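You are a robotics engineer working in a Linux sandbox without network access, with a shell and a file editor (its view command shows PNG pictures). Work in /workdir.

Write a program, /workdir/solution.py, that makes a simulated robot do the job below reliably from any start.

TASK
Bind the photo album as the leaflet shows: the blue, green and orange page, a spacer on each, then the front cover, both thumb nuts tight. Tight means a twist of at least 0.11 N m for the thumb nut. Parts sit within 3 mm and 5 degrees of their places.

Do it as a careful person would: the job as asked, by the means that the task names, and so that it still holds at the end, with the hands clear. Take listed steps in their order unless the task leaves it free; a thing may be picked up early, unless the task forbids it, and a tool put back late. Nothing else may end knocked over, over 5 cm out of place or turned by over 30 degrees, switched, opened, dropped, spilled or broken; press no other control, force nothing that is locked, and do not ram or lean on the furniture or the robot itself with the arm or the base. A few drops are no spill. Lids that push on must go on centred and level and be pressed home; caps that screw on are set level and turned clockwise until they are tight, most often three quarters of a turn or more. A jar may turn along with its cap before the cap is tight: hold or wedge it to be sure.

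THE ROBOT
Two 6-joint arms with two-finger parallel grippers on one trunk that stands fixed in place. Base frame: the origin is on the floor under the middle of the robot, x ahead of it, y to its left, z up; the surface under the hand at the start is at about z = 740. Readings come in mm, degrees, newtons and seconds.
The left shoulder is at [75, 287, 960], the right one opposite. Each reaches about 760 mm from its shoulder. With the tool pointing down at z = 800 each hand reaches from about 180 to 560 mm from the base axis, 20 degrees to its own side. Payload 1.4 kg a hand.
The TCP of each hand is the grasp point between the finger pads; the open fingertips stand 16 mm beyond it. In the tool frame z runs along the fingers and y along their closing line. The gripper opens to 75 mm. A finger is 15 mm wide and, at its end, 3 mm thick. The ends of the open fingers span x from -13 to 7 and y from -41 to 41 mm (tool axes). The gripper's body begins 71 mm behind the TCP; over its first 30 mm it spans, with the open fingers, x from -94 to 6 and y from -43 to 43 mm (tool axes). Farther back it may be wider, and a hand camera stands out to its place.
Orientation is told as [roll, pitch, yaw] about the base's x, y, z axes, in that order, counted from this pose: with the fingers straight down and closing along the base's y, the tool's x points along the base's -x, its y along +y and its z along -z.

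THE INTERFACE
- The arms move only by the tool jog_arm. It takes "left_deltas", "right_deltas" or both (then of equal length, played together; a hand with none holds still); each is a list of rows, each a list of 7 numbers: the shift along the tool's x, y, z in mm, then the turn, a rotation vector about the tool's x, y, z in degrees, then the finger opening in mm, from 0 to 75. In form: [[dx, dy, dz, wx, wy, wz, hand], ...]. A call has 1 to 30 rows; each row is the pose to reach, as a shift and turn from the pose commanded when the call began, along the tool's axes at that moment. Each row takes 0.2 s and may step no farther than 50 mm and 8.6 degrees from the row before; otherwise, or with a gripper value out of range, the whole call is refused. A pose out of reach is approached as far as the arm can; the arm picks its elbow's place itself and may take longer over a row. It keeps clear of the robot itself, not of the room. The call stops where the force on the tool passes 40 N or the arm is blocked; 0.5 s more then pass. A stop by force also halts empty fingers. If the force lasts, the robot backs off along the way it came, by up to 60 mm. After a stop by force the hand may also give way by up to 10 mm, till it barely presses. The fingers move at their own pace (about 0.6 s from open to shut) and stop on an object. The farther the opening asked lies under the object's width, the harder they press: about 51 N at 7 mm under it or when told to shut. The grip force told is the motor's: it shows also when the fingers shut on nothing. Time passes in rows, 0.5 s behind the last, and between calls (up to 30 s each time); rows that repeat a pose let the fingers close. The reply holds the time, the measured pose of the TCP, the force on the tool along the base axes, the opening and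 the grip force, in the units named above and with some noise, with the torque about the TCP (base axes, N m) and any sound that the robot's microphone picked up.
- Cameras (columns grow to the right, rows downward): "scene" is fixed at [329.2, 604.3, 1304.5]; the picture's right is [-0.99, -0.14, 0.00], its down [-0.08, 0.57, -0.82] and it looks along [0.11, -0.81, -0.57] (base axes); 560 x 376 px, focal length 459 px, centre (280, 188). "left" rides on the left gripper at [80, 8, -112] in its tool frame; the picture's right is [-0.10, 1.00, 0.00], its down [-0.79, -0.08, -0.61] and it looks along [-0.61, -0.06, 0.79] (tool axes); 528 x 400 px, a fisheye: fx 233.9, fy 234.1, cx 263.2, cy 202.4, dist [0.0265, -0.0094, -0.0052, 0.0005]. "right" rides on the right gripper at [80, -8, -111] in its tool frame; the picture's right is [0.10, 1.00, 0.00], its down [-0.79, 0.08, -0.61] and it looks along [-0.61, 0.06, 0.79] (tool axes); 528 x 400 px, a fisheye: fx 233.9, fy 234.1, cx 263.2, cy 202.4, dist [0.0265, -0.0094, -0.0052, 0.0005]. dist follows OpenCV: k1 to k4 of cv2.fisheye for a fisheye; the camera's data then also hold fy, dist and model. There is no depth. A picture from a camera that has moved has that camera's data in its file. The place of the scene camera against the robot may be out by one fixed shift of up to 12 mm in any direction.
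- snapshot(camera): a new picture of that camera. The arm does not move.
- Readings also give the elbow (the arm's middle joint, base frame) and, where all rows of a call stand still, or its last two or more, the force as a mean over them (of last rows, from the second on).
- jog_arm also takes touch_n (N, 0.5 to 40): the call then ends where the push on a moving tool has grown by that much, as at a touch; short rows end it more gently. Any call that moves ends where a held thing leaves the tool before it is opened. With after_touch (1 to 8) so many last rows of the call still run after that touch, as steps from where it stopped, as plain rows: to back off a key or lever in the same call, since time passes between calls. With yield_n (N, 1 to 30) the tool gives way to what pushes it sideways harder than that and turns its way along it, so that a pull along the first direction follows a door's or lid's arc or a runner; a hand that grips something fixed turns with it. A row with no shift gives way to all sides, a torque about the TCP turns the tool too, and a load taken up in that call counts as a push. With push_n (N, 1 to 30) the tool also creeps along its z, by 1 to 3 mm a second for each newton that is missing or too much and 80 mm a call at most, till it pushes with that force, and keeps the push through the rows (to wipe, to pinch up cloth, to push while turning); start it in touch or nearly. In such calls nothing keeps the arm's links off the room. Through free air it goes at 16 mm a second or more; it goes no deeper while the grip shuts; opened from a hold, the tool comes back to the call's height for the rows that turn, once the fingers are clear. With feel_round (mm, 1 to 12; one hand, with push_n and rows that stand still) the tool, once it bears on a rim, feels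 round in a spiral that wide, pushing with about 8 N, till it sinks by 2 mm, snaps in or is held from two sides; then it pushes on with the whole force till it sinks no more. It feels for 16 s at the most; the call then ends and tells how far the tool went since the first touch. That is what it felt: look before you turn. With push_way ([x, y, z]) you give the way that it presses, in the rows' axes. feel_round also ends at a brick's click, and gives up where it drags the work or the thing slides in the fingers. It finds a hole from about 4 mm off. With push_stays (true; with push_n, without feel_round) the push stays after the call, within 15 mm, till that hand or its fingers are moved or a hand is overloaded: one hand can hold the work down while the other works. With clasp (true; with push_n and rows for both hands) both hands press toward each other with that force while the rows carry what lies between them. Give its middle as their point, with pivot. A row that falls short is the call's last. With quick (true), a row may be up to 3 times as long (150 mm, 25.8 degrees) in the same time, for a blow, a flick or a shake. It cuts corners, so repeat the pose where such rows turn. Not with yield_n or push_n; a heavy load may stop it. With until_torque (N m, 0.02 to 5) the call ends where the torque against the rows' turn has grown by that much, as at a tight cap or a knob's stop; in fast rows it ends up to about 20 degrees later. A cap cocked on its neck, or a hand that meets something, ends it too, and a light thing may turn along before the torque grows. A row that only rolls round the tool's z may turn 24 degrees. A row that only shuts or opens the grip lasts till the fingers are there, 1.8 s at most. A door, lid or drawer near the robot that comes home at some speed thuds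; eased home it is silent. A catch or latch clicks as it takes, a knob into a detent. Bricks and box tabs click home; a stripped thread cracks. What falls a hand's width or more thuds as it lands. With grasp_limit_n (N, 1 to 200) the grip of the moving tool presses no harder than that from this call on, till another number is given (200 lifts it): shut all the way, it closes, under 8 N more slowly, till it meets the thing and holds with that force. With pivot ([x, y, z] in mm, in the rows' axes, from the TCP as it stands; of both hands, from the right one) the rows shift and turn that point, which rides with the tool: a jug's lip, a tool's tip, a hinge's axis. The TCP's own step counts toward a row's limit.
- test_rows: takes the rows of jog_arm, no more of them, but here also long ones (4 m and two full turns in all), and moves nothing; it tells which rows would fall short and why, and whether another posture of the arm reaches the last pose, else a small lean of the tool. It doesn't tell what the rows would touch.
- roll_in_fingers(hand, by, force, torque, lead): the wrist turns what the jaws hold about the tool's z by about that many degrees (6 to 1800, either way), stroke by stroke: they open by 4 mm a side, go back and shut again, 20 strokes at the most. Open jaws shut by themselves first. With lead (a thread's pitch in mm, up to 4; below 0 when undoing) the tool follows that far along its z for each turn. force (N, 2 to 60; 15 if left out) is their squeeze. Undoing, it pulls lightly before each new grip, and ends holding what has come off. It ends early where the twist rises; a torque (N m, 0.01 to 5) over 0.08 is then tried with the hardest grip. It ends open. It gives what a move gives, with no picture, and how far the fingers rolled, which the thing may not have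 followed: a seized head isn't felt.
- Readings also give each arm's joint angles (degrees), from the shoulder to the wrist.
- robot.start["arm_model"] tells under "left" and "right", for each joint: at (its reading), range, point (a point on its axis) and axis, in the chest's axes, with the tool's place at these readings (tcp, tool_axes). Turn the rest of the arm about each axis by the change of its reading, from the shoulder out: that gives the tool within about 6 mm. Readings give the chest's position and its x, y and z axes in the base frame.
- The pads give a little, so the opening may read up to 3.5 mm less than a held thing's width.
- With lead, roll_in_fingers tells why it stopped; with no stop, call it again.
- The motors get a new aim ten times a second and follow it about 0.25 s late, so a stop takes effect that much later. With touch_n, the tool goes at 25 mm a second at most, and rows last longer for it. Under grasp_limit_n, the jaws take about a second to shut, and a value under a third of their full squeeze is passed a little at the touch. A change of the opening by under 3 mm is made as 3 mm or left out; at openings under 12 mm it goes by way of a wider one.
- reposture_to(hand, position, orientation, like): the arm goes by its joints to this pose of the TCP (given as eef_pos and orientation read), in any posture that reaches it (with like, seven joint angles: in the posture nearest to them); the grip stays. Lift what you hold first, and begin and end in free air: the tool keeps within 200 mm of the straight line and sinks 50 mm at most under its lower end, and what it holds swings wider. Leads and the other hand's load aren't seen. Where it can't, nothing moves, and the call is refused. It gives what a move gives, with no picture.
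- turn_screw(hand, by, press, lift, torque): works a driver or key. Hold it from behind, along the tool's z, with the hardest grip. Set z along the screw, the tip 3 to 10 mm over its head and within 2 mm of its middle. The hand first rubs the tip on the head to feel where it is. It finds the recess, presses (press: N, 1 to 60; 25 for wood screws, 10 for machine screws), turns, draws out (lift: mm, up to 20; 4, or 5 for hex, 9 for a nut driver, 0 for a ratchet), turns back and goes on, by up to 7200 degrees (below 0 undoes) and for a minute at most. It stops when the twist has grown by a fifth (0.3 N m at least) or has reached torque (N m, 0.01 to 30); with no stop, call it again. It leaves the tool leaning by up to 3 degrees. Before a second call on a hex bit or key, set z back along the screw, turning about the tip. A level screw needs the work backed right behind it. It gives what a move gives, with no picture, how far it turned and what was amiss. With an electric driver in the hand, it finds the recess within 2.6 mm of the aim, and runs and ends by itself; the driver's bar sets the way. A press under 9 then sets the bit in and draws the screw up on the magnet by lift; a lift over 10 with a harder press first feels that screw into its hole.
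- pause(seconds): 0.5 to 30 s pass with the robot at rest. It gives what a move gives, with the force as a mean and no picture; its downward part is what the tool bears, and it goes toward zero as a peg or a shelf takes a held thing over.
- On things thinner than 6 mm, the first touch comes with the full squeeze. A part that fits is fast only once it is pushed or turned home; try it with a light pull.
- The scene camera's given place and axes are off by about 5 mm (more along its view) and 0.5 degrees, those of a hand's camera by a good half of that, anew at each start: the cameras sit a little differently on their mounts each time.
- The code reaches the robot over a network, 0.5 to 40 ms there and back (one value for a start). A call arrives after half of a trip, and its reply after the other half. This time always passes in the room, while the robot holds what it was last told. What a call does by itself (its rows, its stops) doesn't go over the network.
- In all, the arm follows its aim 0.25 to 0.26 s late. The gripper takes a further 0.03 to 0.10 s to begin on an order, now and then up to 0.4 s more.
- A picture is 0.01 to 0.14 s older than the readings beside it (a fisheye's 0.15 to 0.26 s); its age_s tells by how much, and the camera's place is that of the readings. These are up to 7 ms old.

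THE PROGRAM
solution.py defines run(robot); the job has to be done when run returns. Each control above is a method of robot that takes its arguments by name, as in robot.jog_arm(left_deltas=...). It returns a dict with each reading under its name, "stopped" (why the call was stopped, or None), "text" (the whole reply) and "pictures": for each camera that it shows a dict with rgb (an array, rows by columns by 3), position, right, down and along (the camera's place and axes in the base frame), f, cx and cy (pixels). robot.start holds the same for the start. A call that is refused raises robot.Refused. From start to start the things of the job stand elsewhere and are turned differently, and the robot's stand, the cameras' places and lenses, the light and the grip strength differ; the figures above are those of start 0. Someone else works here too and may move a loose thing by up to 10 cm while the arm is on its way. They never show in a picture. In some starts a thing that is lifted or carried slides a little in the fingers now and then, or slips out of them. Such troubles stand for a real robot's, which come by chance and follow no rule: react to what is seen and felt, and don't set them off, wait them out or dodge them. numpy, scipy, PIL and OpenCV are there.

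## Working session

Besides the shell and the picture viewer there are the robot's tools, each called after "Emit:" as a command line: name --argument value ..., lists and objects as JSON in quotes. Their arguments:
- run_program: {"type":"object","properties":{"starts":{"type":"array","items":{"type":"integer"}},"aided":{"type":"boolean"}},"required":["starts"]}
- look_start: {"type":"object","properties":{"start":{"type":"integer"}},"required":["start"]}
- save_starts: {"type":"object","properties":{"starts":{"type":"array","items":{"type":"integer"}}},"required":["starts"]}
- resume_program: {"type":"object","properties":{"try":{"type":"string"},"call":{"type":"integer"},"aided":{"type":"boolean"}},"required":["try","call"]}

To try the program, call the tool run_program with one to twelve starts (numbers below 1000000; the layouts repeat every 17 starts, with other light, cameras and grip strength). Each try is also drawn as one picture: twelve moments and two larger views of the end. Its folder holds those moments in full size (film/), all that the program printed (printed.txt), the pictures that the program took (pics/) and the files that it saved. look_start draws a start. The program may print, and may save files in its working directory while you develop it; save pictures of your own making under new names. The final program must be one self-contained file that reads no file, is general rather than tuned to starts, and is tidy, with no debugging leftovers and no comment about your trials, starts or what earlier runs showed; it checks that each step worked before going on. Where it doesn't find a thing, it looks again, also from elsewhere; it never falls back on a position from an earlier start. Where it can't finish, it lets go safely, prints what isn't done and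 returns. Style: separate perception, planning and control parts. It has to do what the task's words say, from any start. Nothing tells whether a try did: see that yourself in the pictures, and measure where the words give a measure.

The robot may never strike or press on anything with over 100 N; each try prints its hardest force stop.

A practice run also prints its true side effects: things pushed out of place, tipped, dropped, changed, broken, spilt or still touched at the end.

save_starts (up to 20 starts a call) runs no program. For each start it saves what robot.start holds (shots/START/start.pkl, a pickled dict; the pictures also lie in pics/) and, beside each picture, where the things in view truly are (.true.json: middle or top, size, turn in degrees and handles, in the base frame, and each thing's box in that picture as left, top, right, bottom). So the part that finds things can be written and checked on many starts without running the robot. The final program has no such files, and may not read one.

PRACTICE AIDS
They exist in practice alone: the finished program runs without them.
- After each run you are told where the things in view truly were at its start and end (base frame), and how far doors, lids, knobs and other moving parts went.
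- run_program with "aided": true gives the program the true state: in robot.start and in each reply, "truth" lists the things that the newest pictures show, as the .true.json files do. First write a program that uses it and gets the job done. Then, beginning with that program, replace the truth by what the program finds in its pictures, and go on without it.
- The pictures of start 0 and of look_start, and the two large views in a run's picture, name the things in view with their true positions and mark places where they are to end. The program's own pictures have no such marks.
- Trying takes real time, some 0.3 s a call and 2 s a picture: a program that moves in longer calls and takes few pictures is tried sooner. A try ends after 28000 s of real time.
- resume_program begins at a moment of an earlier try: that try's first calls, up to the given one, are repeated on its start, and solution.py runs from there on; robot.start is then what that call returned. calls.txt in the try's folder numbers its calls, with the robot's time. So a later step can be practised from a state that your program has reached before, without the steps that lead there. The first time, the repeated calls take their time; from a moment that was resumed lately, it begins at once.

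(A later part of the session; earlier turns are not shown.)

```bash
cd /workdir/dev; cat p1_geom.py p2_model.py
```

```text
from collections import namedtuple

import cv2
import numpy as np
from scipy.spatial.transform import Rotation


class Trouble(Exception):
    """A step did not work out."""


# ======================================================================
# Geometry helpers (poses are 4 x 4 matrices, mm and degrees)
# ======================================================================

def pose_of(rotation=np.eye(3), position=(0.0, 0.0, 0.0)):
    pose = np.eye(4)
    pose[:3, :3], pose[:3, 3] = rotation, position
    return pose


def turn(rotvec):
    return cv2.Rodrigues(np.radians(np.array(rotvec, float)))[0]


def rotvec_of(rotation):
    return Rotation.from_matrix(rotation[:3, :3]).as_rotvec(degrees=True)


def flat_pose(x, y, z, yaw=0.0):
    return pose_of(turn([0, 0, yaw]), (x, y, z))


def inverse(pose):
    return pose_of(pose[:3, :3].T, -pose[:3, :3].T @ pose[:3, 3])


def apply(pose, points):
    return np.asarray(points, float) @ pose[:3, :3].T + pose[:3, 3]


def nudged(pose, step):
    """The pose shifted by step[:3] and turned about its own origin by step[3:] (outer axes)."""
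    return pose_of(turn(step[3:]) @ pose[:3, :3], pose[:3, 3] + step[:3])


def difference(pose, origin):
    """The step for which nudged(origin, step) is pose."""
    return np.r_[pose[:3, 3] - origin[:3, 3], rotvec_of(pose[:3, :3] @ origin[:3, :3].T)]


def shifted(pose, x=0.0, y=0.0, z=0.0):
    return pose_of(pose[:3, :3], pose[:3, 3] + (x, y, z))


def yaw_of(pose):
    return np.degrees(np.arctan2(pose[1, 0], pose[0, 0]))


def tilt_of(pose):
    return np.degrees(np.arccos(min(1.0, abs(pose[2, 2]))))


def wrap(angle, period=360.0):
    return (angle + period / 2) % period - period / 2


TOOL_DOWN = np.diag([-1.0, 1.0, -1.0])


def tool_rotation(roll, pitch, yaw):
    return Rotation.from_euler('xyz', [roll, pitch, yaw], degrees=True).as_matrix() @ TOOL_DOWN


def heading_of(tool):
    return yaw_of(tool @ pose_of(TOOL_DOWN))


# ======================================================================
# The kit: shapes and colours. A part's frame lies in the middle of its
# underside, x away from the robot and y towards the bound edge.
# ======================================================================

TABLE_Z, MAT_Z = 740.0, 749.0
POST_X = 33.0
POST_TOP = 52.0
NUT_RUN = 2060.0  # degrees in which a nut goes down the 4 mm from the thread's start to the cover
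THICKNESS = {'back': 4, 'blue': 3, 'green': 3, 'orange': 3, 'front': 4, 'spacer': 9, 'nut': 12}
SIZE = {'back': (110, 150), 'blue': (106, 146), 'green': (106, 146), 'orange': (106, 146), 'front': (110, 150),
        'spacer': (106, 18), 'nut': (20, 20)}
BOARD_SIZE = (290, 620)
RACKS, RACK_HEIGHT = ((78, 10), (78, 215), (-72, 215), (78, -180)), 7.0

MAT, GRID, RIM, TABLE = (112, 118, 132), (134, 140, 152), (220, 195, 150), (85, 83, 83)
MAROON, CREAM, WOOD = (115, 35, 45), (245, 242, 228), (195, 155, 105)
BLOCK, BRASS, DULL_BRASS, GOLD = (120, 82, 60), (175, 125, 30), (110, 75, 15), (220, 185, 100)
KNOB, WHITE, DARK = (220, 210, 198), (235, 232, 228), (22, 18, 18)
BLUE, GREEN, ORANGE = (58, 112, 178), (78, 145, 70), (205, 120, 48)


def rectangle(x, y, size_x, size_y):
    return np.array([(-1, -1), (1, -1), (1, 1), (-1, 1)]) * (size_x / 2, size_y / 2) + (x, y)


def circle(x, y, radius, corners=24, phase=0.0):
    angle = np.radians(phase) + np.arange(corners) * 2 * np.pi / corners
    return np.c_[x + radius * np.cos(angle), y + radius * np.sin(angle)]


def rounded_square(x, y, side, radius):
    arc = circle(0, 0, radius)
    signs = [(1, 1), (-1, 1), (-1, -1), (1, -1)]
    return np.vstack([np.roll(arc, -6 * k, 0)[:7] + np.multiply(s, side / 2 - radius) + (x, y)
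                      for k, s in enumerate(signs)])


def heart(x, y, width):
    t = np.linspace(0, 2 * np.pi, 40, endpoint=False)
    up = 13 * np.cos(t) - 5 * np.cos(2 * t) - 2 * np.cos(3 * t) - np.cos(4 * t)
    return np.c_[up, 16 * np.sin(t) ** 3] * width / 32 + (x, y)


def along_outline(outline, spacing, offset):
    """Points along a closed outline, about `spacing` apart, with their directions."""
    points, directions = [], []
    for a, b in zip(outline, np.roll(outline, -1, 0)):
        length = np.linalg.norm(b - a)
        count = max(1, round(length / spacing))
        points.append(a + np.outer((np.arange(count) + offset) / count, b - a))
        directions.append(np.tile((b - a) / length, (count, 1)))
    return np.vstack(points), np.vstack(directions)


class Shape:
    """A solid as a pile of flat painted faces, with sample points on the edges worth tracking.

    A sample is `fine` if a blurred picture does not show it, and `shiny` if its colours cannot be foretold.
    `wall` is the height of a plain side that drops from it, or (below zero) rises from it."""
    SAMPLE = np.dtype([('point', float, 3), ('tangent', float, 3), ('length', float), ('paint', int),
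                       ('fine', bool), ('shiny', bool), ('wall', float)])

    def __init__(self):
        self.faces, self.paint_of, self.colours, self.heights = [], [], [], []
        self.samples = np.zeros(0, self.SAMPLE)

    def paint(self, outline, levels, colour):
        corners = along_outline(outline, 8.0, 0.0)[0]
        self.faces += [np.c_[corners, np.full(len(corners), z)] for z in levels]
        self.paint_of += [len(self.colours)] * len(levels)
        self.colours.append(colour)
        self.heights.append(max(levels))

    def track(self, points, tangents, **marks):
        samples = np.zeros(len(points), self.SAMPLE)
        for field, value in dict(marks, point=points, tangent=tangents, paint=len(self.colours) - 1).items():
            samples[field] = value
        self.samples = np.r_[self.samples, samples]

    def track_outline(self, outline, z, spacing, **marks):
        points, tangents = along_outline(outline, spacing, 0.5)
        every = max(1, round(spacing / np.linalg.norm(np.diff(points, axis=0), axis=1).mean()))
        self.track(np.insert(points, 2, z, 1)[::every], np.insert(tangents, 2, 0, 1)[::every], length=spacing, **marks)

    def face(self, outline, z, colour, spacing=None, **marks):
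        self.paint(outline, [z], colour)
        if spacing:
            self.track_outline(outline, z, spacing, **marks)

    def sides(self, outline, foot, top, colour):
        self.paint(outline, np.linspace(foot, top - 0.01, int(np.ceil((top - foot) / 1.5)) + 1), colour)

    def prism(self, outline, foot, top, colour, spacing, side=None, **marks):
        self.sides(outline, foot, top, np.multiply(colour, 0.8) if side is None else side)
        if spacing and side is None:
            self.track_outline(outline, foot, spacing, wall=foot - top, fine=True)
        self.face(outline, top, colour, spacing, wall=top - foot if side is None else 0, **marks)

    def rod(self, outline, foot, top, colour, spacing):
        """An upright piece of bright metal, known by its flanks."""
        self.sides(outline, foot, top, colour)
        points = [(x, y, z) for x, y in outline for z in np.arange(foot + spacing / 2, top, spacing)]
        self.track(points, (0, 0, 1), length=spacing, fine=True, shiny=True)


def board_shape():
    shape = Shape()
    shape.sides(rectangle(0, 0, *BOARD_SIZE), -9, -1, np.multiply(RIM, 0.8))
    shape.face(rectangle(0, 0, *BOARD_SIZE), -1, RIM, spacing=6, wall=8)
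    shape.face(rectangle(0, 0, 278, 608), 0, MAT, spacing=6)
    for k in range(-5, 6):
        shape.face(rectangle(25.4 * k, 0, 0.6, 606), 0.01, GRID, spacing=16, fine=True)
    for k in range(-11, 12):
        shape.face(rectangle(0, 25.4 * k, 276, 0.6), 0.01, GRID, spacing=16, fine=True)
    for sx in (-1, 1):
        for sy in (-1, 1):
            corner = np.array([(37.5, 75.5), (55.5, 75.5), (55.5, 57.5), (63.5, 57.5), (63.5, 83.5), (37.5, 83.5)])
            shape.prism(corner * (sx, sy) + (-70, 10), 0, 3, BLOCK, spacing=4, fine=True)
    for x, y in RACKS:
        for offset in (40, -45):
            shape.prism(rectangle(x, y + offset, 70, 8), 0, RACK_HEIGHT, BLOCK, spacing=4, fine=True)
    return shape


def back_shape():
    shape = Shape()
    shape.prism(rectangle(0, 0, 110, 150), 0, 4, MAROON, spacing=None)
    shape.face(rectangle(0, -11, 100.6, 118.8), 4.02, CREAM, spacing=4)
    for x in (-POST_X, POST_X):
        shape.rod(circle(x, 64, 2.4, 12), 4, 43, DULL_BRASS, spacing=4)
        shape.rod(circle(x, 64, 2.0, 12), 43, POST_TOP - 0.5, GOLD, spacing=2)
        shape.track_outline(circle(x, 64, 2.0, 12), POST_TOP - 0.5, 1.0, fine=True, shiny=True)
    return shape


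def page_shape(colour, photos, knob):
    shape = Shape()
    shape.prism(rectangle(0, 0, 106, 146), 0, 3, colour, spacing=4)
    for x in (-POST_X, POST_X):
        shape.face(circle(x, 64, 3.0), 3.02, DARK, spacing=1.5, fine=True)
    for y in np.linspace(38.1, -61.6, 14):
        shape.face(circle(-42.55, y + 0.08, 1.4, 12), 3.02, WHITE, spacing=2.2, fine=True)
    for x in (-10.6, -19.2, -27.8):
        shape.face(rectangle(x, -42.4, 1.0, 38.5), 3.02, WHITE, spacing=8, fine=True)
    for x, y, size_x, size_y, tint in ((26.5, 24, 34.2, 40.1, photos[0]), (26, -34.2, 44.2, 62.3, photos[1])):
        shape.face(rectangle(x, y, size_x, size_y), 3.02, WHITE, spacing=6, fine=True)
        shape.face(rectangle(x, y, size_x - 2, size_y - 2), 3.04, tint)
    shape.prism(knob, 3, 12, KNOB, side=(140, 105, 70), spacing=3)
    return shape


def front_shape():
    shape = Shape()
    shape.prism(rectangle(0, 0, 110, 150), 0, 4, MAROON, spacing=4)
    for x in (-POST_X, POST_X):
        shape.face(circle(x, 64, 3.0), 4.02, DARK, spacing=1.5, fine=True)
    shape.face(rectangle(-0.05, -13.65, 93.5, 108.8), 4.2, GOLD, spacing=4, fine=True)
    shape.face(rectangle(-0.05, -13.65, 91.5, 106.8), 4.22, MAROON)
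    shape.prism(heart(8.5, -8, 38), 4, 15, (225, 190, 145), side=(130, 90, 50), spacing=3)
    return shape


def spacer_shape():
    shape = Shape()
    shape.prism(rectangle(0, 0, 106, 18), 0, 9, WOOD, spacing=3)
    for x in (-POST_X, POST_X):
        shape.face(circle(x, 0, 3.0), 9.02, DARK, spacing=1.5, fine=True)
    return shape


def nut_shape():
    shape = Shape()
    shape.sides(circle(0, 0, 6), 0, 3, DULL_BRASS)
    shape.sides(circle(0, 0, 10), 3, 12, DULL_BRASS)
    shape.track_outline(circle(0, 0, 10), 3, 2.5, shiny=True)
    shape.face(circle(0, 0, 10), 12, BRASS, spacing=2.5, shiny=True)
    shape.face(circle(0, 0, 2.5), 12.02, DARK, spacing=1.3, fine=True, shiny=True)
    return shape


SHAPES = {
    'board': board_shape(), 'back': back_shape(), 'front': front_shape(),
    'blue': page_shape(BLUE, ((90, 120, 135), (160, 200, 215)), circle(-12, -4, 13)),
    'green': page_shape(GREEN, ((80, 95, 80), (100, 125, 125)), rounded_square(-12, -4, 24.5, 4)),
    'orange': page_shape(ORANGE, ((130, 170, 110), (95, 45, 55)), circle(-12, -4, 15, 6, 30)),
    'spacer': spacer_shape(), 'nut': nut_shape(),
}

# Where the kit is laid out on the board, in the board's frame.
KIT = {
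    'board': (0, 0, 0), 'back': (-70, 10, 0), 'blue': (78, 10, 7), 'green': (78, 215, 7), 'orange': (-72, 215, 7),
    'front': (78, -180, 7), 'spacer1': (-70, -125, 0), 'spacer2': (-70, -175, 0), 'spacer3': (-70, -225, 0),
    'nut1': (-105, -285, 0), 'nut2': (-45, -285, 0),
}

# Where each part belongs, in the back cover's frame and in the order of work.
ALBUM = {
    'blue': (0, 0, 4), 'spacer1': (0, 64, 7), 'green': (0, 0, 16), 'spacer2': (0, 64, 19), 'orange': (0, 0, 28),
    'spacer3': (0, 64, 31), 'front': (0, 0, 40), 'nut1': (-POST_X, 64, 44), 'nut2': (POST_X, 64, 44),
}
POSTS = np.array([(-POST_X, 64, 0), (POST_X, 64, 0)])
HOLES = {'blue': POSTS, 'green': POSTS, 'orange': POSTS, 'front': POSTS,
         'spacer': POSTS - (0, 64, 0), 'nut': np.zeros((1, 3))}


def kind_of(name):
    return name.rstrip('123')


def footprint(kind, margin=0.0):
    """Points that cover a part's underside and a margin round it."""
    x, y = (np.linspace(-half, half, int(half / 1.5) + 2) for half in np.divide(SIZE[kind], 2) + margin)
    return np.array([(a, b, 0) for a in x for b in y])


def hole_misses(kind, pose, target):
    """From where a part's holes would be at the target to where they are, whichever way round is nearer."""
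    holes, wanted = apply(pose, HOLES[kind]), apply(target, HOLES[kind])
    ways = (holes - wanted, holes[::-1] - wanted) if kind == 'spacer' else (holes - wanted,)
    return min(ways, key=np.linalg.norm)
```

```bash
cd /workdir/dev; cat p3_vision.py
```

```text
# ======================================================================
# Perception: pictures, drawing the model, and fitting it to edges
# ======================================================================

class Picture:
    """A camera picture with its lens; `hidden` marks the pixels that tell nothing of the room."""

    def __init__(self, data):
        self.rgb = np.asarray(data['rgb'], np.float32)
        self.focal = np.array([data['f'], data.get('fy', data['f'])])
        self.centre = np.array([data['cx'], data['cy']])
        self.fisheye = data.get('model') == 'fisheye'
        self.dist = np.array(data.get('dist', np.zeros(4)))
        axes = np.c_[data['right'], data['down'], data['along']]
        self.told_pose = pose_of(Rotation.from_matrix(axes).as_matrix(), data['position'])
        self.height, self.width = self.rgb.shape[:2]
        self.hidden = np.zeros((self.height, self.width), np.uint8)
        if self.fisheye:
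            rows, columns = np.mgrid[:self.height, :self.width]
            self.hidden[np.hypot(columns - self.centre[0], rows - self.centre[1]) > 1.09 * self.focal[0]] = 1

    def project(self, points):
        """Pixels of points given in the camera's frame."""
        radius = np.hypot(points[..., 0], points[..., 1]) + 1e-9
        angle = np.arctan2(radius, points[..., 2])
        if self.fisheye:
            square = np.minimum(angle, 1.4) ** 2
            spread = angle * (1 + square * np.polyval(self.dist[::-1], square))
        else:
            spread = np.tan(np.minimum(angle, 1.4))
        return points[..., :2] * (spread / radius)[..., None] * self.focal + self.centre

    def shows(self, pixels):
        column, row = np.round(pixels[..., 0]).astype(int), np.round(pixels[..., 1]).astype(int)
        inside = (column > 0) & (row > 0) & (column < self.width - 1) & (row < self.height - 1)
        return inside & (self.hidden[row.clip(0, self.height - 1), column.clip(0, self.width - 1)] == 0)


def sample(image, pixels):
    pixels = pixels.astype(np.float32)
    return cv2.remap(image, pixels[..., 0], pixels[..., 1], cv2.INTER_LINEAR, borderMode=cv2.BORDER_REPLICATE)


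def hues(rgb):
    """Red against blue and green against both, which a shadow does not change much."""
    red, green, blue = np.moveaxis(cv2.GaussianBlur(rgb, (0, 0), 0.8), 2, 0)
    return np.dstack([red - blue, 1.3 * green - 0.65 * (red + blue)]) / (red + green + blue + 30)[..., None]


def cosine(seen, drawn, noise):
    return np.mean(seen * drawn) / np.sqrt((np.mean(seen ** 2) + noise ** 2) * (np.mean(drawn ** 2) + noise ** 2))


class Drawing:
    """What the camera should see of the parts at the given poses."""
    SCALE = 3

    def __init__(self, picture, camera, poses, ground=TABLE):
        self.first_paint, self.heights, colours, faces = {}, [TABLE_Z], [ground], []
        for name, pose in poses.items():
            shape = SHAPES[kind_of(name)]
            self.first_paint[name] = len(colours)
            pixels = picture.project(apply(inverse(camera) @ pose, np.vstack(shape.faces)))
            pixels = np.round(((pixels + 0.5) * self.SCALE - 0.5) * 16).astype(np.int32)
            outlines = np.split(pixels, np.cumsum([len(f) for f in shape.faces])[:-1])
            faces += [(pose[2, 3] + face[0, 2], len(colours) + paint, outline)
                      for face, paint, outline in zip(shape.faces, shape.paint_of, outlines)]
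            colours += shape.colours
            self.heights += [pose[2, 3] + height for height in shape.heights]
        self.ids = np.zeros((picture.height * self.SCALE, picture.width * self.SCALE), np.uint16)
        for _, paint, outline in sorted(faces, key=lambda face: face[:2]):
            cv2.fillPoly(self.ids, [outline], paint, shift=4)
        self.rgb = cv2.resize(np.array(colours, np.uint8).take(self.ids, 0), (picture.width, picture.height),
                              interpolation=cv2.INTER_AREA).astype(np.float32)

    def area_of(self, name):
        ids = self.ids[1::self.SCALE, 1::self.SCALE]
        return (ids >= self.first_paint[name]) & (ids < self.first_paint[name] + len(SHAPES[kind_of(name)].colours))

    def id_at(self, pixels):
        column, row = np.round((pixels + 0.5) * self.SCALE - 0.5).astype(int).T
        return self.ids[row.clip(0, self.ids.shape[0] - 1), column.clip(0, self.ids.shape[1] - 1)]

    def height_at(self, pixels):
        return np.take(self.heights, self.id_at(pixels))


class Edges:
    """The visible edge samples of the model, each with its likeness to the picture along its normal."""
    FAINTEST = 2.0

    def __init__(self, picture, camera, poses, tracked, reach, blur):
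        self.drawing = drawing = Drawing(picture, camera, poses)
        step = 0.5 if blur < 0.5 else blur * 0.6
        half = 7 if blur < 0.5 else 5
        found = [self.visible(picture, camera, poses[name], name, drawing, half * step, blur) for name in tracked]
        self.names = list(tracked)
        self.owner = np.concatenate([np.full(len(f[0]), k) for k, f in enumerate(found)]).astype(int)
        samples, self.pixels, self.normals, self.share = (np.concatenate(column) for column in zip(*found))
        self.points, self.shiny = samples['point'], samples['shiny']
        count = int(np.ceil(reach / step))
        self.shifts = np.arange(-count, count + 1) * step
        self.likeness = self.belief = np.zeros((len(self.owner), len(self.shifts)))
        self.contrast = np.zeros(len(self.owner))
        if len(self.owner):
            drawn = cv2.GaussianBlur(drawing.rgb, (0, 0), np.hypot(blur, 1.0))
            seen = cv2.GaussianBlur(picture.rgb, (0, 0), blur) if blur >= 0.5 else picture.rgb
            self.compare(picture, drawn, seen, step, half, count)

    @staticmethod
    def visible(picture, camera, pose, name, drawing, margin, blur):
        """A part's samples that are in plain view, with their pixels, their normals and the share that each
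        counts for. A plain side blurs the edge above it, so a sharp look goes by the foot of that side."""
        samples, to_camera = SHAPES[kind_of(name)].samples, inverse(camera) @ pose
        pixels = picture.project(apply(to_camera, samples['point']))
        tangents = picture.project(apply(to_camera, samples['point'] + 0.1 * samples['tangent'])) - pixels
        normals = tangents[:, ::-1] * (1, -1) / (np.linalg.norm(tangents, axis=1, keepdims=True) + 1e-9)
        paint = samples['paint'] + drawing.first_paint[name]
        outward = np.subtract(*(drawing.id_at(pixels + way * normals) == paint for way in (-0.5, 0.5)), dtype=int)
        keep = (outward != 0) & picture.shows(pixels + margin * normals) & picture.shows(pixels - margin * normals)
        if blur > 1.2:
            keep &= ~samples['fine']
        elif blur < 0.9:
            feet = picture.project(apply(to_camera, samples['point'] - np.outer(samples['wall'], (0, 0, 1))))
            breadth = ((feet - pixels) * normals).sum(1) * outward
            keep &= np.where(samples['wall'] < 0, breadth < -2.0, breadth < 0.7)
        else:
            keep &= samples['wall'] >= 0
        share = np.minimum(1, np.linalg.norm(tangents, axis=1) / 0.1 * samples['length'] / 8)
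        return samples[keep], pixels[keep], normals[keep], share[keep]

    def of(self, *names):
        return np.isin(self.owner, [k for k, name in enumerate(self.names) if name in names])

    def profiles(self, image, offsets):
        line = self.pixels[:, None] + offsets[None, :, None] * self.normals[:, None]
        sideways = (self.normals[:, ::-1] * (1, -1))[:, None]
        return sum(sample(image, line + k * sideways) for k in (-0.8, 0, 0.8)) / 3

    def compare(self, picture, drawn, seen, step, half, count):
        """Likeness goes by the profile's form alone; belief by its colours, with much room for shadows."""
        window = np.cos(np.arange(-half, half + 1) / (half + 1) * np.pi / 2).astype(np.float32)
        window /= window.sum()
        expected = self.profiles(drawn, np.arange(-half, half + 1) * step).transpose(0, 2, 1)
        level = expected @ window
        root = np.sqrt(window)
        left, size, form = np.linalg.svd((expected - level[..., None]) * root, full_matrices=False)
        self.contrast = size[:, 0] / np.sqrt(3)
        strip = self.profiles(seen, np.arange(-half - count, half + count + 1) * step)
        strip = np.lib.stride_tricks.sliding_window_view(strip, 2 * half + 1, axis=1)
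        mean = strip @ window
        variance = np.maximum((strip ** 2) @ window - mean ** 2, 0).mean(2)
        amount = np.einsum('nscw,nw->nsc', strip, form[:, 0] * root)
        floor = 2.0 + (np.where(self.shiny, 0.04, 0.15) * self.contrast)[:, None] ** 2
        self.likeness = np.sqrt((amount ** 2).mean(2) / (variance + floor))
        self.likeness *= picture.shows(self.pixels[:, None] + self.shifts[None, :, None] * self.normals[:, None])
        self.likeness[self.contrast < self.FAINTEST] = 0
        wanted = (left[:, :, 0] * size[:, :1] / (level + 15))[:, None]
        odd = amount / (mean + 15) - wanted
        strength = np.abs(wanted).max(2)
        self.belief = np.exp(-0.5 * (odd.mean(2) / np.minimum(0.3, 0.015 + 2.0 * strength)) ** 2
                             - 0.5 * (odd.std(2) / (0.025 + 0.6 * wanted.std(2))) ** 2)
        self.belief[self.shiny] = np.minimum(1, amount[self.shiny].std(2) / (mean[self.shiny].mean(2) + 15) / 0.04)

    def peaks(self):
        """Per sample, the shifts at which the likeness peaks and their worth (zero elsewhere)."""
        before, here, after = self.likeness[:, :-2], self.likeness[:, 1:-1], self.likeness[:, 2:]
        is_peak = (here > before) & (here >= after) & (here > 0.55) & (before != 0) & (after != 0)
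        is_peak &= self.belief[:, 1:-1] > 0.08
        bend = np.where(is_peak, before - 2 * here + after, -1)
        shift = self.shifts[1:-1] + 0.5 * (before - after) / bend * (self.shifts[1] - self.shifts[0])
        return np.where(is_peak, shift, 0), np.where(is_peak, here, 0) ** 4 * self.belief[:, 1:-1]


class Fit:
    """Moves the camera and the parts until their drawn edges lie on those of the picture.

    `spread` gives, for 'camera' and for each part that may move, the six standard deviations
    (mm, degrees) of its starting pose. A `held` part rides along with the camera."""
    FINE = ((4, 0.6), (2.5, 0))
    MEDIUM = ((10, 1.5), (5, 0.8), (2.5, 0), (2.5, 0))
    COARSE = ((26, 3.0), (12, 1.8), (6, 1.0), (3, 0), (2.5, 0))
    WIDE = ((40, 4.0),) + COARSE
    EDGE_NOISE = 1.0

    def __init__(self, picture, camera, poses, spread, levels, tracked=None, held=None):
        self.picture, self.spread, self.held = picture, spread, held
        self.poses = dict(poses, camera=camera)
        self.start = dict(self.poses)
        tracked = list(poses) if tracked is None else tracked
        for reach, blur in levels:
            parts = {name: self.poses[name] for name in poses}
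            self.edges = Edges(picture, self.poses['camera'], parts, tracked, reach, blur)
            self.settle(reach, max(0.6, 0.7 * blur))
        self.camera = self.poses.pop('camera')

    def offsets(self, world):
        pixels = self.picture.project(apply(inverse(self.poses['camera']), world))
        return ((pixels - self.edges.pixels) * self.edges.normals).sum(1)

    def linearise(self):
        """How far each edge sample has moved along its normal, and how that changes with each free pose."""
        world = np.zeros_like(self.edges.points)
        for name in self.edges.names:
            world[self.edges.of(name)] = apply(self.poses[name], self.edges.points[self.edges.of(name)])
        now = self.offsets(world)
        gradient = np.stack([(self.offsets(world + 0.01 * axis) - now) / 0.01 for axis in np.eye(3)], 1)
        blocks = []
        for name in self.spread:
            sense = -1.0 * ~self.edges.of(self.held) if name == 'camera' else self.edges.of(name)
            lever = np.radians(np.cross(world - self.poses[name][:3, 3], gradient))
            blocks.append(np.c_[gradient, lever] * sense[:, None])
        return now, np.hstack(blocks)

    def settle(self, reach, tolerance):
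        shift, worth = self.edges.peaks()
        rows = np.arange(len(shift))
        prior = np.concatenate([np.maximum(spread, 1e-4) for spread in self.spread.values()]) ** -2.0
        for width in np.r_[np.geomspace(max(reach * 0.6, tolerance), tolerance, 6), tolerance]:
            now, jacobian = self.linearise()
            weights = worth / (1 + ((shift - now[:, None]) / width) ** 2) ** 2
            best = weights.argmax(1)
            self.worth = worth[rows, best]
            self.miss = np.where(self.worth > 0, shift[rows, best] - now, 99.0)
            weight = weights[rows, best] * self.edges.share / max(self.EDGE_NOISE, width) ** 2
            away = np.concatenate([difference(self.poses[name], self.start[name]) for name in self.spread])
            self.information = jacobian.T @ (jacobian * weight[:, None]) + np.diag(prior)
            steps = np.linalg.solve(self.information, jacobian.T @ (weight * self.miss) - prior * away)
            before = self.poses['camera']
            for name, step in zip(self.spread, steps.reshape(-1, 6)):
                self.poses[name] = nudged(self.poses[name], step)
            if self.held:
                ride = self.poses['camera'] @ inverse(before)
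                self.poses[self.held], self.start[self.held] = ride @ self.poses[self.held], ride @ self.start[self.held]

    def support(self, *names):
        """How many clear edge samples of these parts are in view, and how well (0 to 1) the picture bears them out."""
        own = self.edges.of(*names) & (self.edges.contrast >= 8.0)
        agreement = np.sqrt(self.worth[own]) * np.exp(-0.5 * (self.miss[own] / 0.9) ** 2)
        return int(own.sum()), agreement.sum() / max(1, own.sum())

    def resemblance(self, name):
        """How well (-1 to 1) the hues of picture and drawing agree on a part, and in their pattern round it."""
        area, shown = self.edges.drawing.area_of(name), self.picture.hidden == 0
        if not (area & shown).any():
            return 0.0, 0.0
        seen, drawn = (hues(image) for image in (self.picture.rgb, self.edges.drawing.rgb))
        around = shown & (cv2.distanceTransform(np.uint8(~area), cv2.DIST_L2, 3) < 2 + 0.2 * np.sqrt(area.sum()))
        on_part = cosine(seen[area & shown].mean(0), drawn[area & shown].mean(0), 0.03)
        pattern = cosine(seen[around] - seen[around].mean(0), drawn[around] - drawn[around].mean(0), 0.01)
        return on_part, pattern

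    def doubt(self, name):
        """The standard deviations that remain of a free pose."""
        return np.sqrt(np.diag(np.linalg.inv(self.information))).reshape(-1, 6)[list(self.spread).index(name)]


class Plan:
    """A view straight down on a level plane, for seeking parts whose place is not known."""

    def __init__(self, middle, half_size, step):
        self.step, self.z = step, middle[2]
        self.height, self.width = 2 * np.ceil(np.divide(half_size, step)).astype(int) + 1
        self.corner = np.asarray(middle[:2]) + step * np.array([self.height // 2, self.width // 2])

    def project(self, points):
        return (self.corner - points[..., :2])[..., ::-1] / self.step

    def place(self, row, column):
        x, y = self.corner[0] - row * self.step, self.corner[1] - column * self.step
        return np.stack([x, y, np.full(np.shape(x), self.z)], -1)

    def pixels_in(self, picture, camera):
        return picture.project(apply(inverse(camera), self.place(*np.mgrid[:self.height, :self.width])))

    @staticmethod
    def features(rgb):
        brightness = np.log(cv2.GaussianBlur(rgb.sum(2), (0, 0), 0.8) + 30)
        return np.dstack([hues(rgb), 0.15 * (brightness - cv2.GaussianBlur(brightness, (0, 0), 4))])

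    def candidates(self, picture, camera, template_poses, yaws, radius, ground, count):
        """The best (x, y, yaw) for a group of parts that is given about the origin."""
        pixels = self.pixels_in(picture, camera)
        known = picture.shows(pixels).astype(np.float32)
        seen = self.features(sample(picture.rgb, pixels)) * known[..., None]
        patch = Plan((0, 0, self.z), radius, self.step)
        scores = []
        for yaw in yaws:
            drawing = Drawing(patch, np.eye(4), {name: flat_pose(0, 0, 0, yaw) @ pose
                                                 for name, pose in template_poses.items()}, ground)
            mask = cv2.dilate(np.float32(sum(drawing.area_of(name) for name in template_poses)), np.ones((7, 7)))
            scores.append(correlation(seen, known, self.features(drawing.rgb), mask))
        scores, best = np.array(scores), []
        for _ in range(count):
            k, row, column = np.unravel_index(scores.argmax(), scores.shape)
            best.append((*self.place(row, column)[:2], yaws[k]))
            alike = np.abs(wrap(np.asarray(yaws) - yaws[k])) < 25
            scores[alike, max(0, row - 5):row + 6, max(0, column - 5):column + 6] = -1
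        return best


def correlation(image, known, template, mask):
    """The normalised correlation of a masked template with the known pixels of an image, at each pixel."""
    def sums(values, kernel):
        return cv2.filter2D(values, -1, kernel, borderType=cv2.BORDER_CONSTANT)

    area = np.maximum(sums(known, mask), 1)
    product = image_spread = template_spread = 0
    for seen, wanted in zip(cv2.split(image), cv2.split(template)):
        seen_sum, wanted_sum = sums(seen, mask), sums(known, wanted * mask)
        product = product + sums(seen, wanted * mask) - seen_sum * wanted_sum / area
        image_spread = image_spread + sums(seen ** 2, mask) - seen_sum ** 2 / area
        template_spread = template_spread + sums(known, wanted ** 2 * mask) - wanted_sum ** 2 / area
    floor = 1e-4 * mask.sum()
    return product / np.sqrt((np.abs(image_spread) + floor) * (np.abs(template_spread) + floor)) \
        * np.sqrt(area / mask.sum())


class Gripper:
    """The gripper as its own camera sees it: what it hides, and where the camera sits on it."""
    # Outline of one finger (tool frame, y counted from the pad): the pad's far edge, then the back.
    PAD_EDGE = np.array([(4.6, 0.15, 15.4), (-3.9, 0.15, 15.5), (-9.9, 0.3, 10.1), (-18.9, 0.6, 1.0),
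                         (-34.0, 1.2, -19.0), (-44.3, 1.6, -32.0)])
    BACK_EDGE = np.array([(6.8, 2.6, 15.5), (6.9, 4.5, 5.0), (7.0, 7.5, -12.0), (7.05, 15.4, -31.0),
                          (7.1, 22.4, -48.0)])
    ROOT = np.array([(7.1, 26, -58), (7.1, 26, -66), (-60, 26, -75), (-90, 0, -75)])

    def __init__(self, mount):
        self.told_mount = self.mount = mount

    def mask(self, picture, opening, margin=3):
        to_camera = inverse(self.mount)
        hidden = np.zeros_like(picture.hidden)
        finger = np.vstack([self.PAD_EDGE[::-1], self.BACK_EDGE, self.ROOT]) + (0, opening / 2, 0)
        body = np.array([(7, y, -59) for y in np.linspace(-64, 64, 9)] + [(7, 64, -200), (7, -64, -200)])
        for outline in (finger, finger * (1, -1, 1), body):
            cv2.fillPoly(hidden, [np.round(picture.project(apply(to_camera, outline))).astype(np.int32)], 1)
        picture.hidden |= cv2.dilate(hidden, cv2.getStructuringElement(cv2.MORPH_ELLIPSE, (2 * margin + 1,) * 2))

    def outline(self, opening):
        points, tangents = [], []
        for line, sense in ((self.PAD_EDGE, 1), (self.BACK_EDGE, -1)):
            for side in (1, -1):
                corners = (line + (0, opening / 2, 0)) * (1, side, 1)
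                for a, b in zip(corners, corners[1:]):
                    count = int(np.linalg.norm(b - a) / 2.5)
                    points.append(a + np.outer((np.arange(count) + 0.5) / count, b - a))
                    tangents.append(np.tile((b - a) * sense * side, (count, 1)))
        return np.vstack(points), np.vstack(tangents)

    def calibrate(self, views):
        """Fits the camera's mount to the dark fingers in (picture, opening) views; gives the share that fits."""
        prior = np.array([3, 3, 3, 0.25, 0.25, 0.25]) ** -2.0
        for reach in (12, 8, 5, 3, 2, 2):
            found = [self.rim(picture, opening, reach) for picture, opening in views]
            for _ in range(3):
                def misses(mount):
                    return np.concatenate([((picture.project(apply(inverse(mount), points)) - pixels) * normals).sum(1)
                                           for picture, points, pixels, normals, _ in found])
                miss = misses(self.mount)
                jacobian = np.stack([(misses(nudged(self.mount, 0.01 * e)) - miss) / 0.01 for e in np.eye(6)], 1)
                weight = np.concatenate([f[4] for f in found]) / (1 + (3 * miss / reach) ** 2) ** 2 * 2
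                step = np.linalg.solve(jacobian.T @ (jacobian * weight[:, None]) + np.diag(prior),
                                       -jacobian.T @ (weight * miss) - prior * difference(self.mount, self.told_mount))
                self.mount = nudged(self.mount, step)
        return np.mean((np.abs(miss) < 0.7) & (weight > 0))

    def rim(self, picture, opening, reach):
        points, tangents = self.outline(opening)
        to_camera = inverse(self.mount)
        pixels = picture.project(apply(to_camera, points))
        along = picture.project(apply(to_camera, points + 0.01 * tangents)) - pixels
        normals = along[:, ::-1] * (-1, 1) / np.linalg.norm(along, axis=1, keepdims=True)
        offsets = np.arange(-reach - 1, reach + 1.01, 0.25)
        profile = sample(cv2.GaussianBlur(picture.rgb.max(2), (0, 0), 0.7),
                         pixels[:, None] + offsets[None, :, None] * normals[:, None])
        rise = (profile[:, 8:] - profile[:, :-8]) * (profile[:, :-8] < 110)
        best = rise.argmax(1)
        height = rise[np.arange(len(best)), best]
        weight = ((height > 20) & (best > 0) & (best < rise.shape[1] - 1)) * np.minimum(1, height / 60) ** 2
        return picture, points, pixels + offsets[4:-4][best][:, None] * normals, normals, weight
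```

```bash
cd /workdir/dev; cat p3_world.py p4_kin.py
```

```text
# ======================================================================
# Perception: finding the things and keeping track of them
# ======================================================================

def spread_of(level, height=0.01, tilt=0.01, yaw=0.01):
    return np.array([level, level, height, tilt, tilt, yaw])


CAMERA_NEAR, CAMERA_FAR = spread_of(3, 3, 1, 1), spread_of(15, 15, 4, 4)
LYING, LOOSE, GRIPPED = spread_of(4, 0.5, 0.4, 4), spread_of(6, 4, 3, 6), spread_of(1, 1, 2, 2)
STACKED, THREADED, BETWEEN_BLOCKS = spread_of(0.8, 0.2, 0.2, 0.8), spread_of(0.7, 3, 1.5, 1), spread_of(0.8, yaw=0.6)

# For each kind, the least that a picture must offer: edge samples in view, their support for a part
# that is being followed, and their support and the likeness of the colours for a part that is sought.
Proof = namedtuple('Proof', 'count followed sought pattern')
PROOFS = {
    'back': Proof(30, 0.4, 0.55, 0.7), 'front': Proof(70, 0.36, 0.37, 0.84),
    'blue': Proof(70, 0.42, 0.48, 0.73), 'green': Proof(70, 0.4, 0.42, 0.72), 'orange': Proof(70, 0.42, 0.48, 0.73),
    'spacer': Proof(25, 0.45, 0.62, 0.85), 'nut': Proof(10, 0.25, 0.45, 0.76),
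}


def spread_for(name, spread):
    """A nut shows too little for its tilt or turn to be told, and its height only where a post holds it."""
    if kind_of(name) != 'nut':
        return spread
    return spread_of(0.3, 3) if spread is THREADED else spread_of(spread[0])


def confirmed(fit, name, sought=False):
    """Whether the picture bears out a part where the fit has put it."""
    proof = PROOFS[kind_of(name)]
    (count, support), (hue, pattern) = fit.support(name), fit.resemblance(name)
    if count < proof.count or hue < 0.6:
        return False
    return support >= proof.sought and pattern >= proof.pattern if sought else support >= proof.followed


def find_board(picture, camera, layout):
    """The pose of the board, on which things lie as in `layout`, if the camera is where it is thought to be."""
    plan = Plan((430, 0, MAT_Z + 4), (330, 620), 5)
    for x, y, yaw in plan.candidates(picture, camera, layout, np.arange(-32, 33, 4), (300, 360), TABLE, 4):
        board = flat_pose(x, y, MAT_Z, yaw)
        poses = {name: board @ pose for name, pose in layout.items()}
        fit = Fit(picture, camera, poses, {'camera': CAMERA_FAR}, Fit.WIDE)
        count, support = fit.support(*layout)
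        if count > 400 and support > 0.42:
            return camera @ inverse(fit.camera) @ board
    return None


def guesses_for(picture, camera, others, name):
    """Poses on the board and round it where the picture looks much like a part."""
    kind, board, eye = kind_of(name), others['board'], camera[:3, 3]
    step, period, radius = {'nut': (1.5, 10, 16), 'spacer': (2.0, 180, 62)}.get(kind, (3.0, 360, 100))
    level = MAT_Z + KIT[name][2]
    plan = Plan((*board[:2, 3], level + THICKNESS[kind]), (250, 420), step)
    ground = Drawing(picture, camera, others)
    for x, y, yaw in plan.candidates(picture, camera, {name: np.eye(4)}, np.arange(0, period, 10), (radius,) * 2, MAT, 8):
        under = picture.project(apply(inverse(camera) @ flat_pose(x, y, level, yaw), footprint(kind, -4)))
        z = np.percentile(ground.height_at(under), 60 if kind == 'nut' else 95)
        top = eye + ((x, y, plan.z) - eye) * (z + THICKNESS[kind] - eye[2]) / (plan.z - eye[2])
        if apply(inverse(board), top)[0] < BOARD_SIZE[0] / 2 + 15:
            yield flat_pose(top[0], top[1], z, yaw)


def best_fit(picture, camera, others, name, guesses, spread):
    """The pose, fitted from one of the guesses on, at which the picture bears a part out best; or None."""
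    twins = [pose[:3, 3] for other, pose in others.items() if kind_of(other) == kind_of(name)]
    best, best_score = None, 0.0
    for guess in guesses:
        fit = Fit(picture, camera, {**others, name: guess}, {name: spread_for(name, spread)}, Fit.COARSE[1:], [name])
        pose, score = fit.poses[name], fit.support(name)[1] + fit.resemblance(name)[1]
        say('  candidate', name, pose[:3, 3], yaw_of(pose), tilt_of(pose), np.r_[fit.support(name), fit.resemblance(name)]) if score > 1.1 else None  # dev
        if score > best_score and confirmed(fit, name, sought=True) \
                and all(np.linalg.norm(pose[:3, 3] - twin) > 8 for twin in twins):
            best, best_score = pose, score
    return best


class Scene:
    """Where the things are. The `unsure` ones have to be sought before a hand goes for them."""

    def __init__(self):
        self.poses = {name: flat_pose(*place) for name, place in KIT.items()}
        self.unsure, self.stacked = set(KIT) - {'board'}, []
        self.held = self.in_hand = self.as_gripped = None
        self.slid = False

    def layout(self):
        return {name: inverse(self.poses['board']) @ pose for name, pose in self.poses.items()}

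    def place_board(self, pose):
        board = flat_pose(pose[0, 3], pose[1, 3], MAT_Z, yaw_of(pose))
        self.poses = {name: board @ on_board for name, on_board in self.layout().items()}

    def without(self, name):
        return {other: pose for other, pose in self.poses.items() if other != name}

    def goal(self, name):
        back = self.poses['back']
        return flat_pose(back[0, 3], back[1, 3], MAT_Z, yaw_of(back)) @ flat_pose(*ALBUM[name])

    def on_posts(self, name):
        if name not in ALBUM:
            return False
        misses = hole_misses(kind_of(name), self.poses[name], self.goal(name))
        return np.linalg.norm(misses[:, :2], axis=1).max() < 2.8 and misses[:, 2].max() < POST_TOP - ALBUM[name][2] - 1.8

    def height(self, name):
        """How far a part's holes are above their places."""
        return hole_misses(kind_of(name), self.poses[name], self.goal(name))[:, 2].max()

    def in_place(self, name):
        return self.on_posts(name) and (kind_of(name) == 'nut' or self.height(name) < 1.8)

    def put(self, name, pose):
        """Notes a part's pose; one that lies nearly flat on the mat or a rack is taken to do so exactly."""
        self.poses[name] = pose
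        for level in (MAT_Z, MAT_Z + RACK_HEIGHT):
            if abs(pose[2, 3] - level) < 1.2 and tilt_of(pose) < 1.5 and name != self.held:
                self.poses[name] = flat_pose(pose[0, 3], pose[1, 3], level, yaw_of(pose))

    def seen_from(self, arm):
        """The held part's pose in the tool's frame. The fingers centre a nut better than a picture tells."""
        pose = inverse(arm.pose) @ self.poses[self.held]
        return shifted(pose, y=-pose[1, 3]) if kind_of(self.held) == 'nut' else pose

    def hold(self, name, arm):
        self.held, self.slid = name, False
        self.in_hand = self.as_gripped = self.seen_from(arm)

    def note_grip(self, arm):
        seen = self.seen_from(arm)
        slip = difference(seen, self.as_gripped)
        if np.linalg.norm(slip[:3]) > 1.8 or np.linalg.norm(slip[3:]) > 2.5:
            say('SLID', slip)  # dev
            self.as_gripped, self.slid = seen, True
        self.in_hand = self.as_gripped if kind_of(self.held) == 'nut' else seen

    def follow(self, arm):
        """Carries the held part along with the arm's readings."""
        if self.held:
            self.poses[self.held] = arm.pose @ self.in_hand

    def seek(self, picture, camera, name):
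        """Looks for a part on the posts, then where it was last seen and everywhere else; tells if it is found."""
        others, pose = self.without(name), None
        if name in ALBUM:
            threaded = [shifted(self.goal(name), z=z) for z in np.arange(0, POST_TOP - ALBUM[name][2] + 2, 4.5)]
            pose = best_fit(picture, camera, others, name, threaded, THREADED)
            if pose is not None and np.abs(hole_misses(kind_of(name), pose, self.goal(name))[:, :2]).max() > 2:
                pose = None
        if pose is None:
            guesses = [self.poses[name], *guesses_for(picture, camera, others, name)]
            pose = best_fit(picture, camera, others, name, guesses, LOOSE)
        if pose is not None:
            say('found', name, pose[:3, 3], yaw_of(pose), tilt_of(pose), 'moved', difference(pose, self.poses[name]))  # dev
            self.put(name, pose)
            self.unsure.remove(name)
        return pose is not None

    def update(self, picture, arm, spreads, needed=(), sought=False):
        """Fits the arm's camera, the held part and the parts in `spreads` to a picture, and keeps what it bears
        out. Gives the names of those that it does not; a wider fit is tried first if one of them is `needed`."""
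        self.poses.update({name: self.goal(name) for name in self.stacked})
        if self.held:
            self.poses[self.held], spreads = arm.pose @ self.as_gripped, {**spreads, self.held: GRIPPED}
        room = [name for name in self.poses if name != self.held]
        first = Fit.MEDIUM if arm.bias.knows(arm.joints) else Fit.COARSE
        for levels, camera_spread, slack in ((first, CAMERA_NEAR, 1), (Fit.WIDE, CAMERA_FAR, 4)):
            free = {'camera': camera_spread, **dict.fromkeys(self.stacked, STACKED)}
            free.update({name: spread_for(name, spread) * (slack if name in needed and spread is not THREADED else 1)
                         for name, spread in spreads.items()})
            fit = Fit(picture, arm.camera, self.poses, free, levels, held=self.held)
            count, support = fit.support(*room)
            unseen = {name for name in spreads if not confirmed(fit, name, sought)}
            report_look(self, arm, fit, spreads, needed, unseen, count, support)  # dev
            if count > 150 and support > 0.4 and not unseen.intersection(needed):
                break
        if count < 150 or support < 0.33:
            self.unsure.add('board')
            raise Trouble('the board is not where it was')
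        arm.bias.learn(arm.joints, fit.camera, arm.gripper.mount)
        for name in spreads.keys() - unseen:
            self.put(name, fit.poses[name])
        if self.held and self.held not in unseen:
            self.note_grip(arm)
        self.follow(arm)
        return unseen


# ======================================================================
# Planning: the arm's kinematics
# ======================================================================

class Chain:
    """The six moving joints of an arm."""

    def __init__(self, model, chest):
        self.used = [k for k, axis in enumerate(model['axis']) if np.any(axis)]
        self.zero = np.array(model['at'])[self.used]
        self.low, self.high = np.array(model['range'])[self.used].T
        self.points = apply(chest, np.array(model['point'])[self.used])
        axes = np.array(model['axis'])[self.used] @ chest[:3, :3].T
        self.axes = axes / np.linalg.norm(axes, axis=1, keepdims=True)
        self.tool = chest @ pose_of(Rotation.from_matrix(np.array(model['tool_axes']).T).as_matrix(), model['tcp'])

    def unfold(self, joints):
        """The tool's pose and its Jacobian (mm and degrees per degree)."""
        turns = Rotation.from_rotvec(self.axes * (joints - self.zero)[:, None], degrees=True).as_matrix()
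        carried, points, axes = np.eye(4), [], []
        for point, axis, rotation in zip(self.points, self.axes, turns):
            points.append(apply(carried, point))
            axes.append(carried[:3, :3] @ axis)
            carried = carried @ pose_of(rotation, point - rotation @ point)
        tool = carried @ self.tool
        return tool, np.vstack([np.radians(np.cross(axes, tool[:3, 3] - points)).T, np.transpose(axes)])

    def forward(self, joints):
        return self.unfold(joints)[0]

    def solve(self, target, joints):
        """The joint angles for a pose, sought from `joints` on; None where it is out of reach."""
        weight = np.array([1, 1, 1, 3, 3, 3.0])
        for _ in range(40):
            tool, jacobian = self.unfold(joints)
            error = difference(target, tool) * weight
            if np.abs(error).max() < 0.005:
                return joints
            jacobian = jacobian * weight[:, None]
            step = np.linalg.solve(jacobian.T @ jacobian + 1e-3 * np.eye(6), jacobian.T @ error)
            joints = joints + step * min(1.0, 20 / np.abs(step).max())
        return None


class Bias:
    """What lies between the joints' readings and the tool's true pose, learnt from the hand's camera:
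    an offset of each joint, a shift of the whole arm, and the rest that the last picture left."""
    PRIOR = np.array([2, 2, 2, 2, 2, 4, 8, 8, 3.0]) ** -2.0
    NOISE = np.array([1.5, 1.5, 1.5, 0.3, 0.3, 0.3])

    def __init__(self, chain):
        self.chain, self.views = chain, []
        self.offsets, self.shift, self.rest = np.zeros(6), np.zeros(3), np.zeros(6)

    def true_pose(self, joints):
        return nudged(shifted(self.chain.forward(joints + self.offsets), *self.shift), self.rest)

    def joints_for(self, pose, near):
        joints = self.chain.solve(shifted(nudged(pose, -self.rest), *-self.shift), near + self.offsets)
        return None if joints is None else joints - self.offsets

    def knows(self, joints):
        """Whether the last picture was taken near this posture."""
        return bool(self.views) and np.abs(self.views[-1][0] - joints).max() < 12

    def learn(self, joints, camera, mount):
        self.views = [view for view in self.views if np.abs(view[0] - joints).max() > 6] + [(joints, camera)]
        for _ in range(2):
            information, pull = np.diag(self.PRIOR), -self.PRIOR * np.r_[self.offsets, self.shift]
            for angles, seen in self.views:
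                tool, jacobian = self.chain.unfold(angles + self.offsets)
                jacobian = np.c_[jacobian, np.eye(6, 3)] / self.NOISE[:, None]
                information += jacobian.T @ jacobian
                pull += jacobian.T @ (difference(seen @ inverse(mount), shifted(tool, *self.shift)) / self.NOISE)
            step = np.linalg.solve(information, pull)
            self.offsets, self.shift = self.offsets + step[:6], self.shift + step[6:]
        self.rest = np.zeros(6)
        self.rest = difference(camera @ inverse(mount), self.true_pose(joints))

    def strain(self, pose):
        """How awkward a pose is for the arm; infinite where it is out of reach or nearly so."""
        joints = self.joints_for(pose, self.chain.zero)
        if joints is None:
            return np.inf
        margin = np.minimum(joints - self.chain.low, self.chain.high - joints).min()
        elbow = joints[2]
        if margin < 7 or elbow < 36:
            return np.inf
        return (max(0.0, 75 - elbow) / 20) ** 2 + (max(0.0, 25 - margin) / 12) ** 2
```

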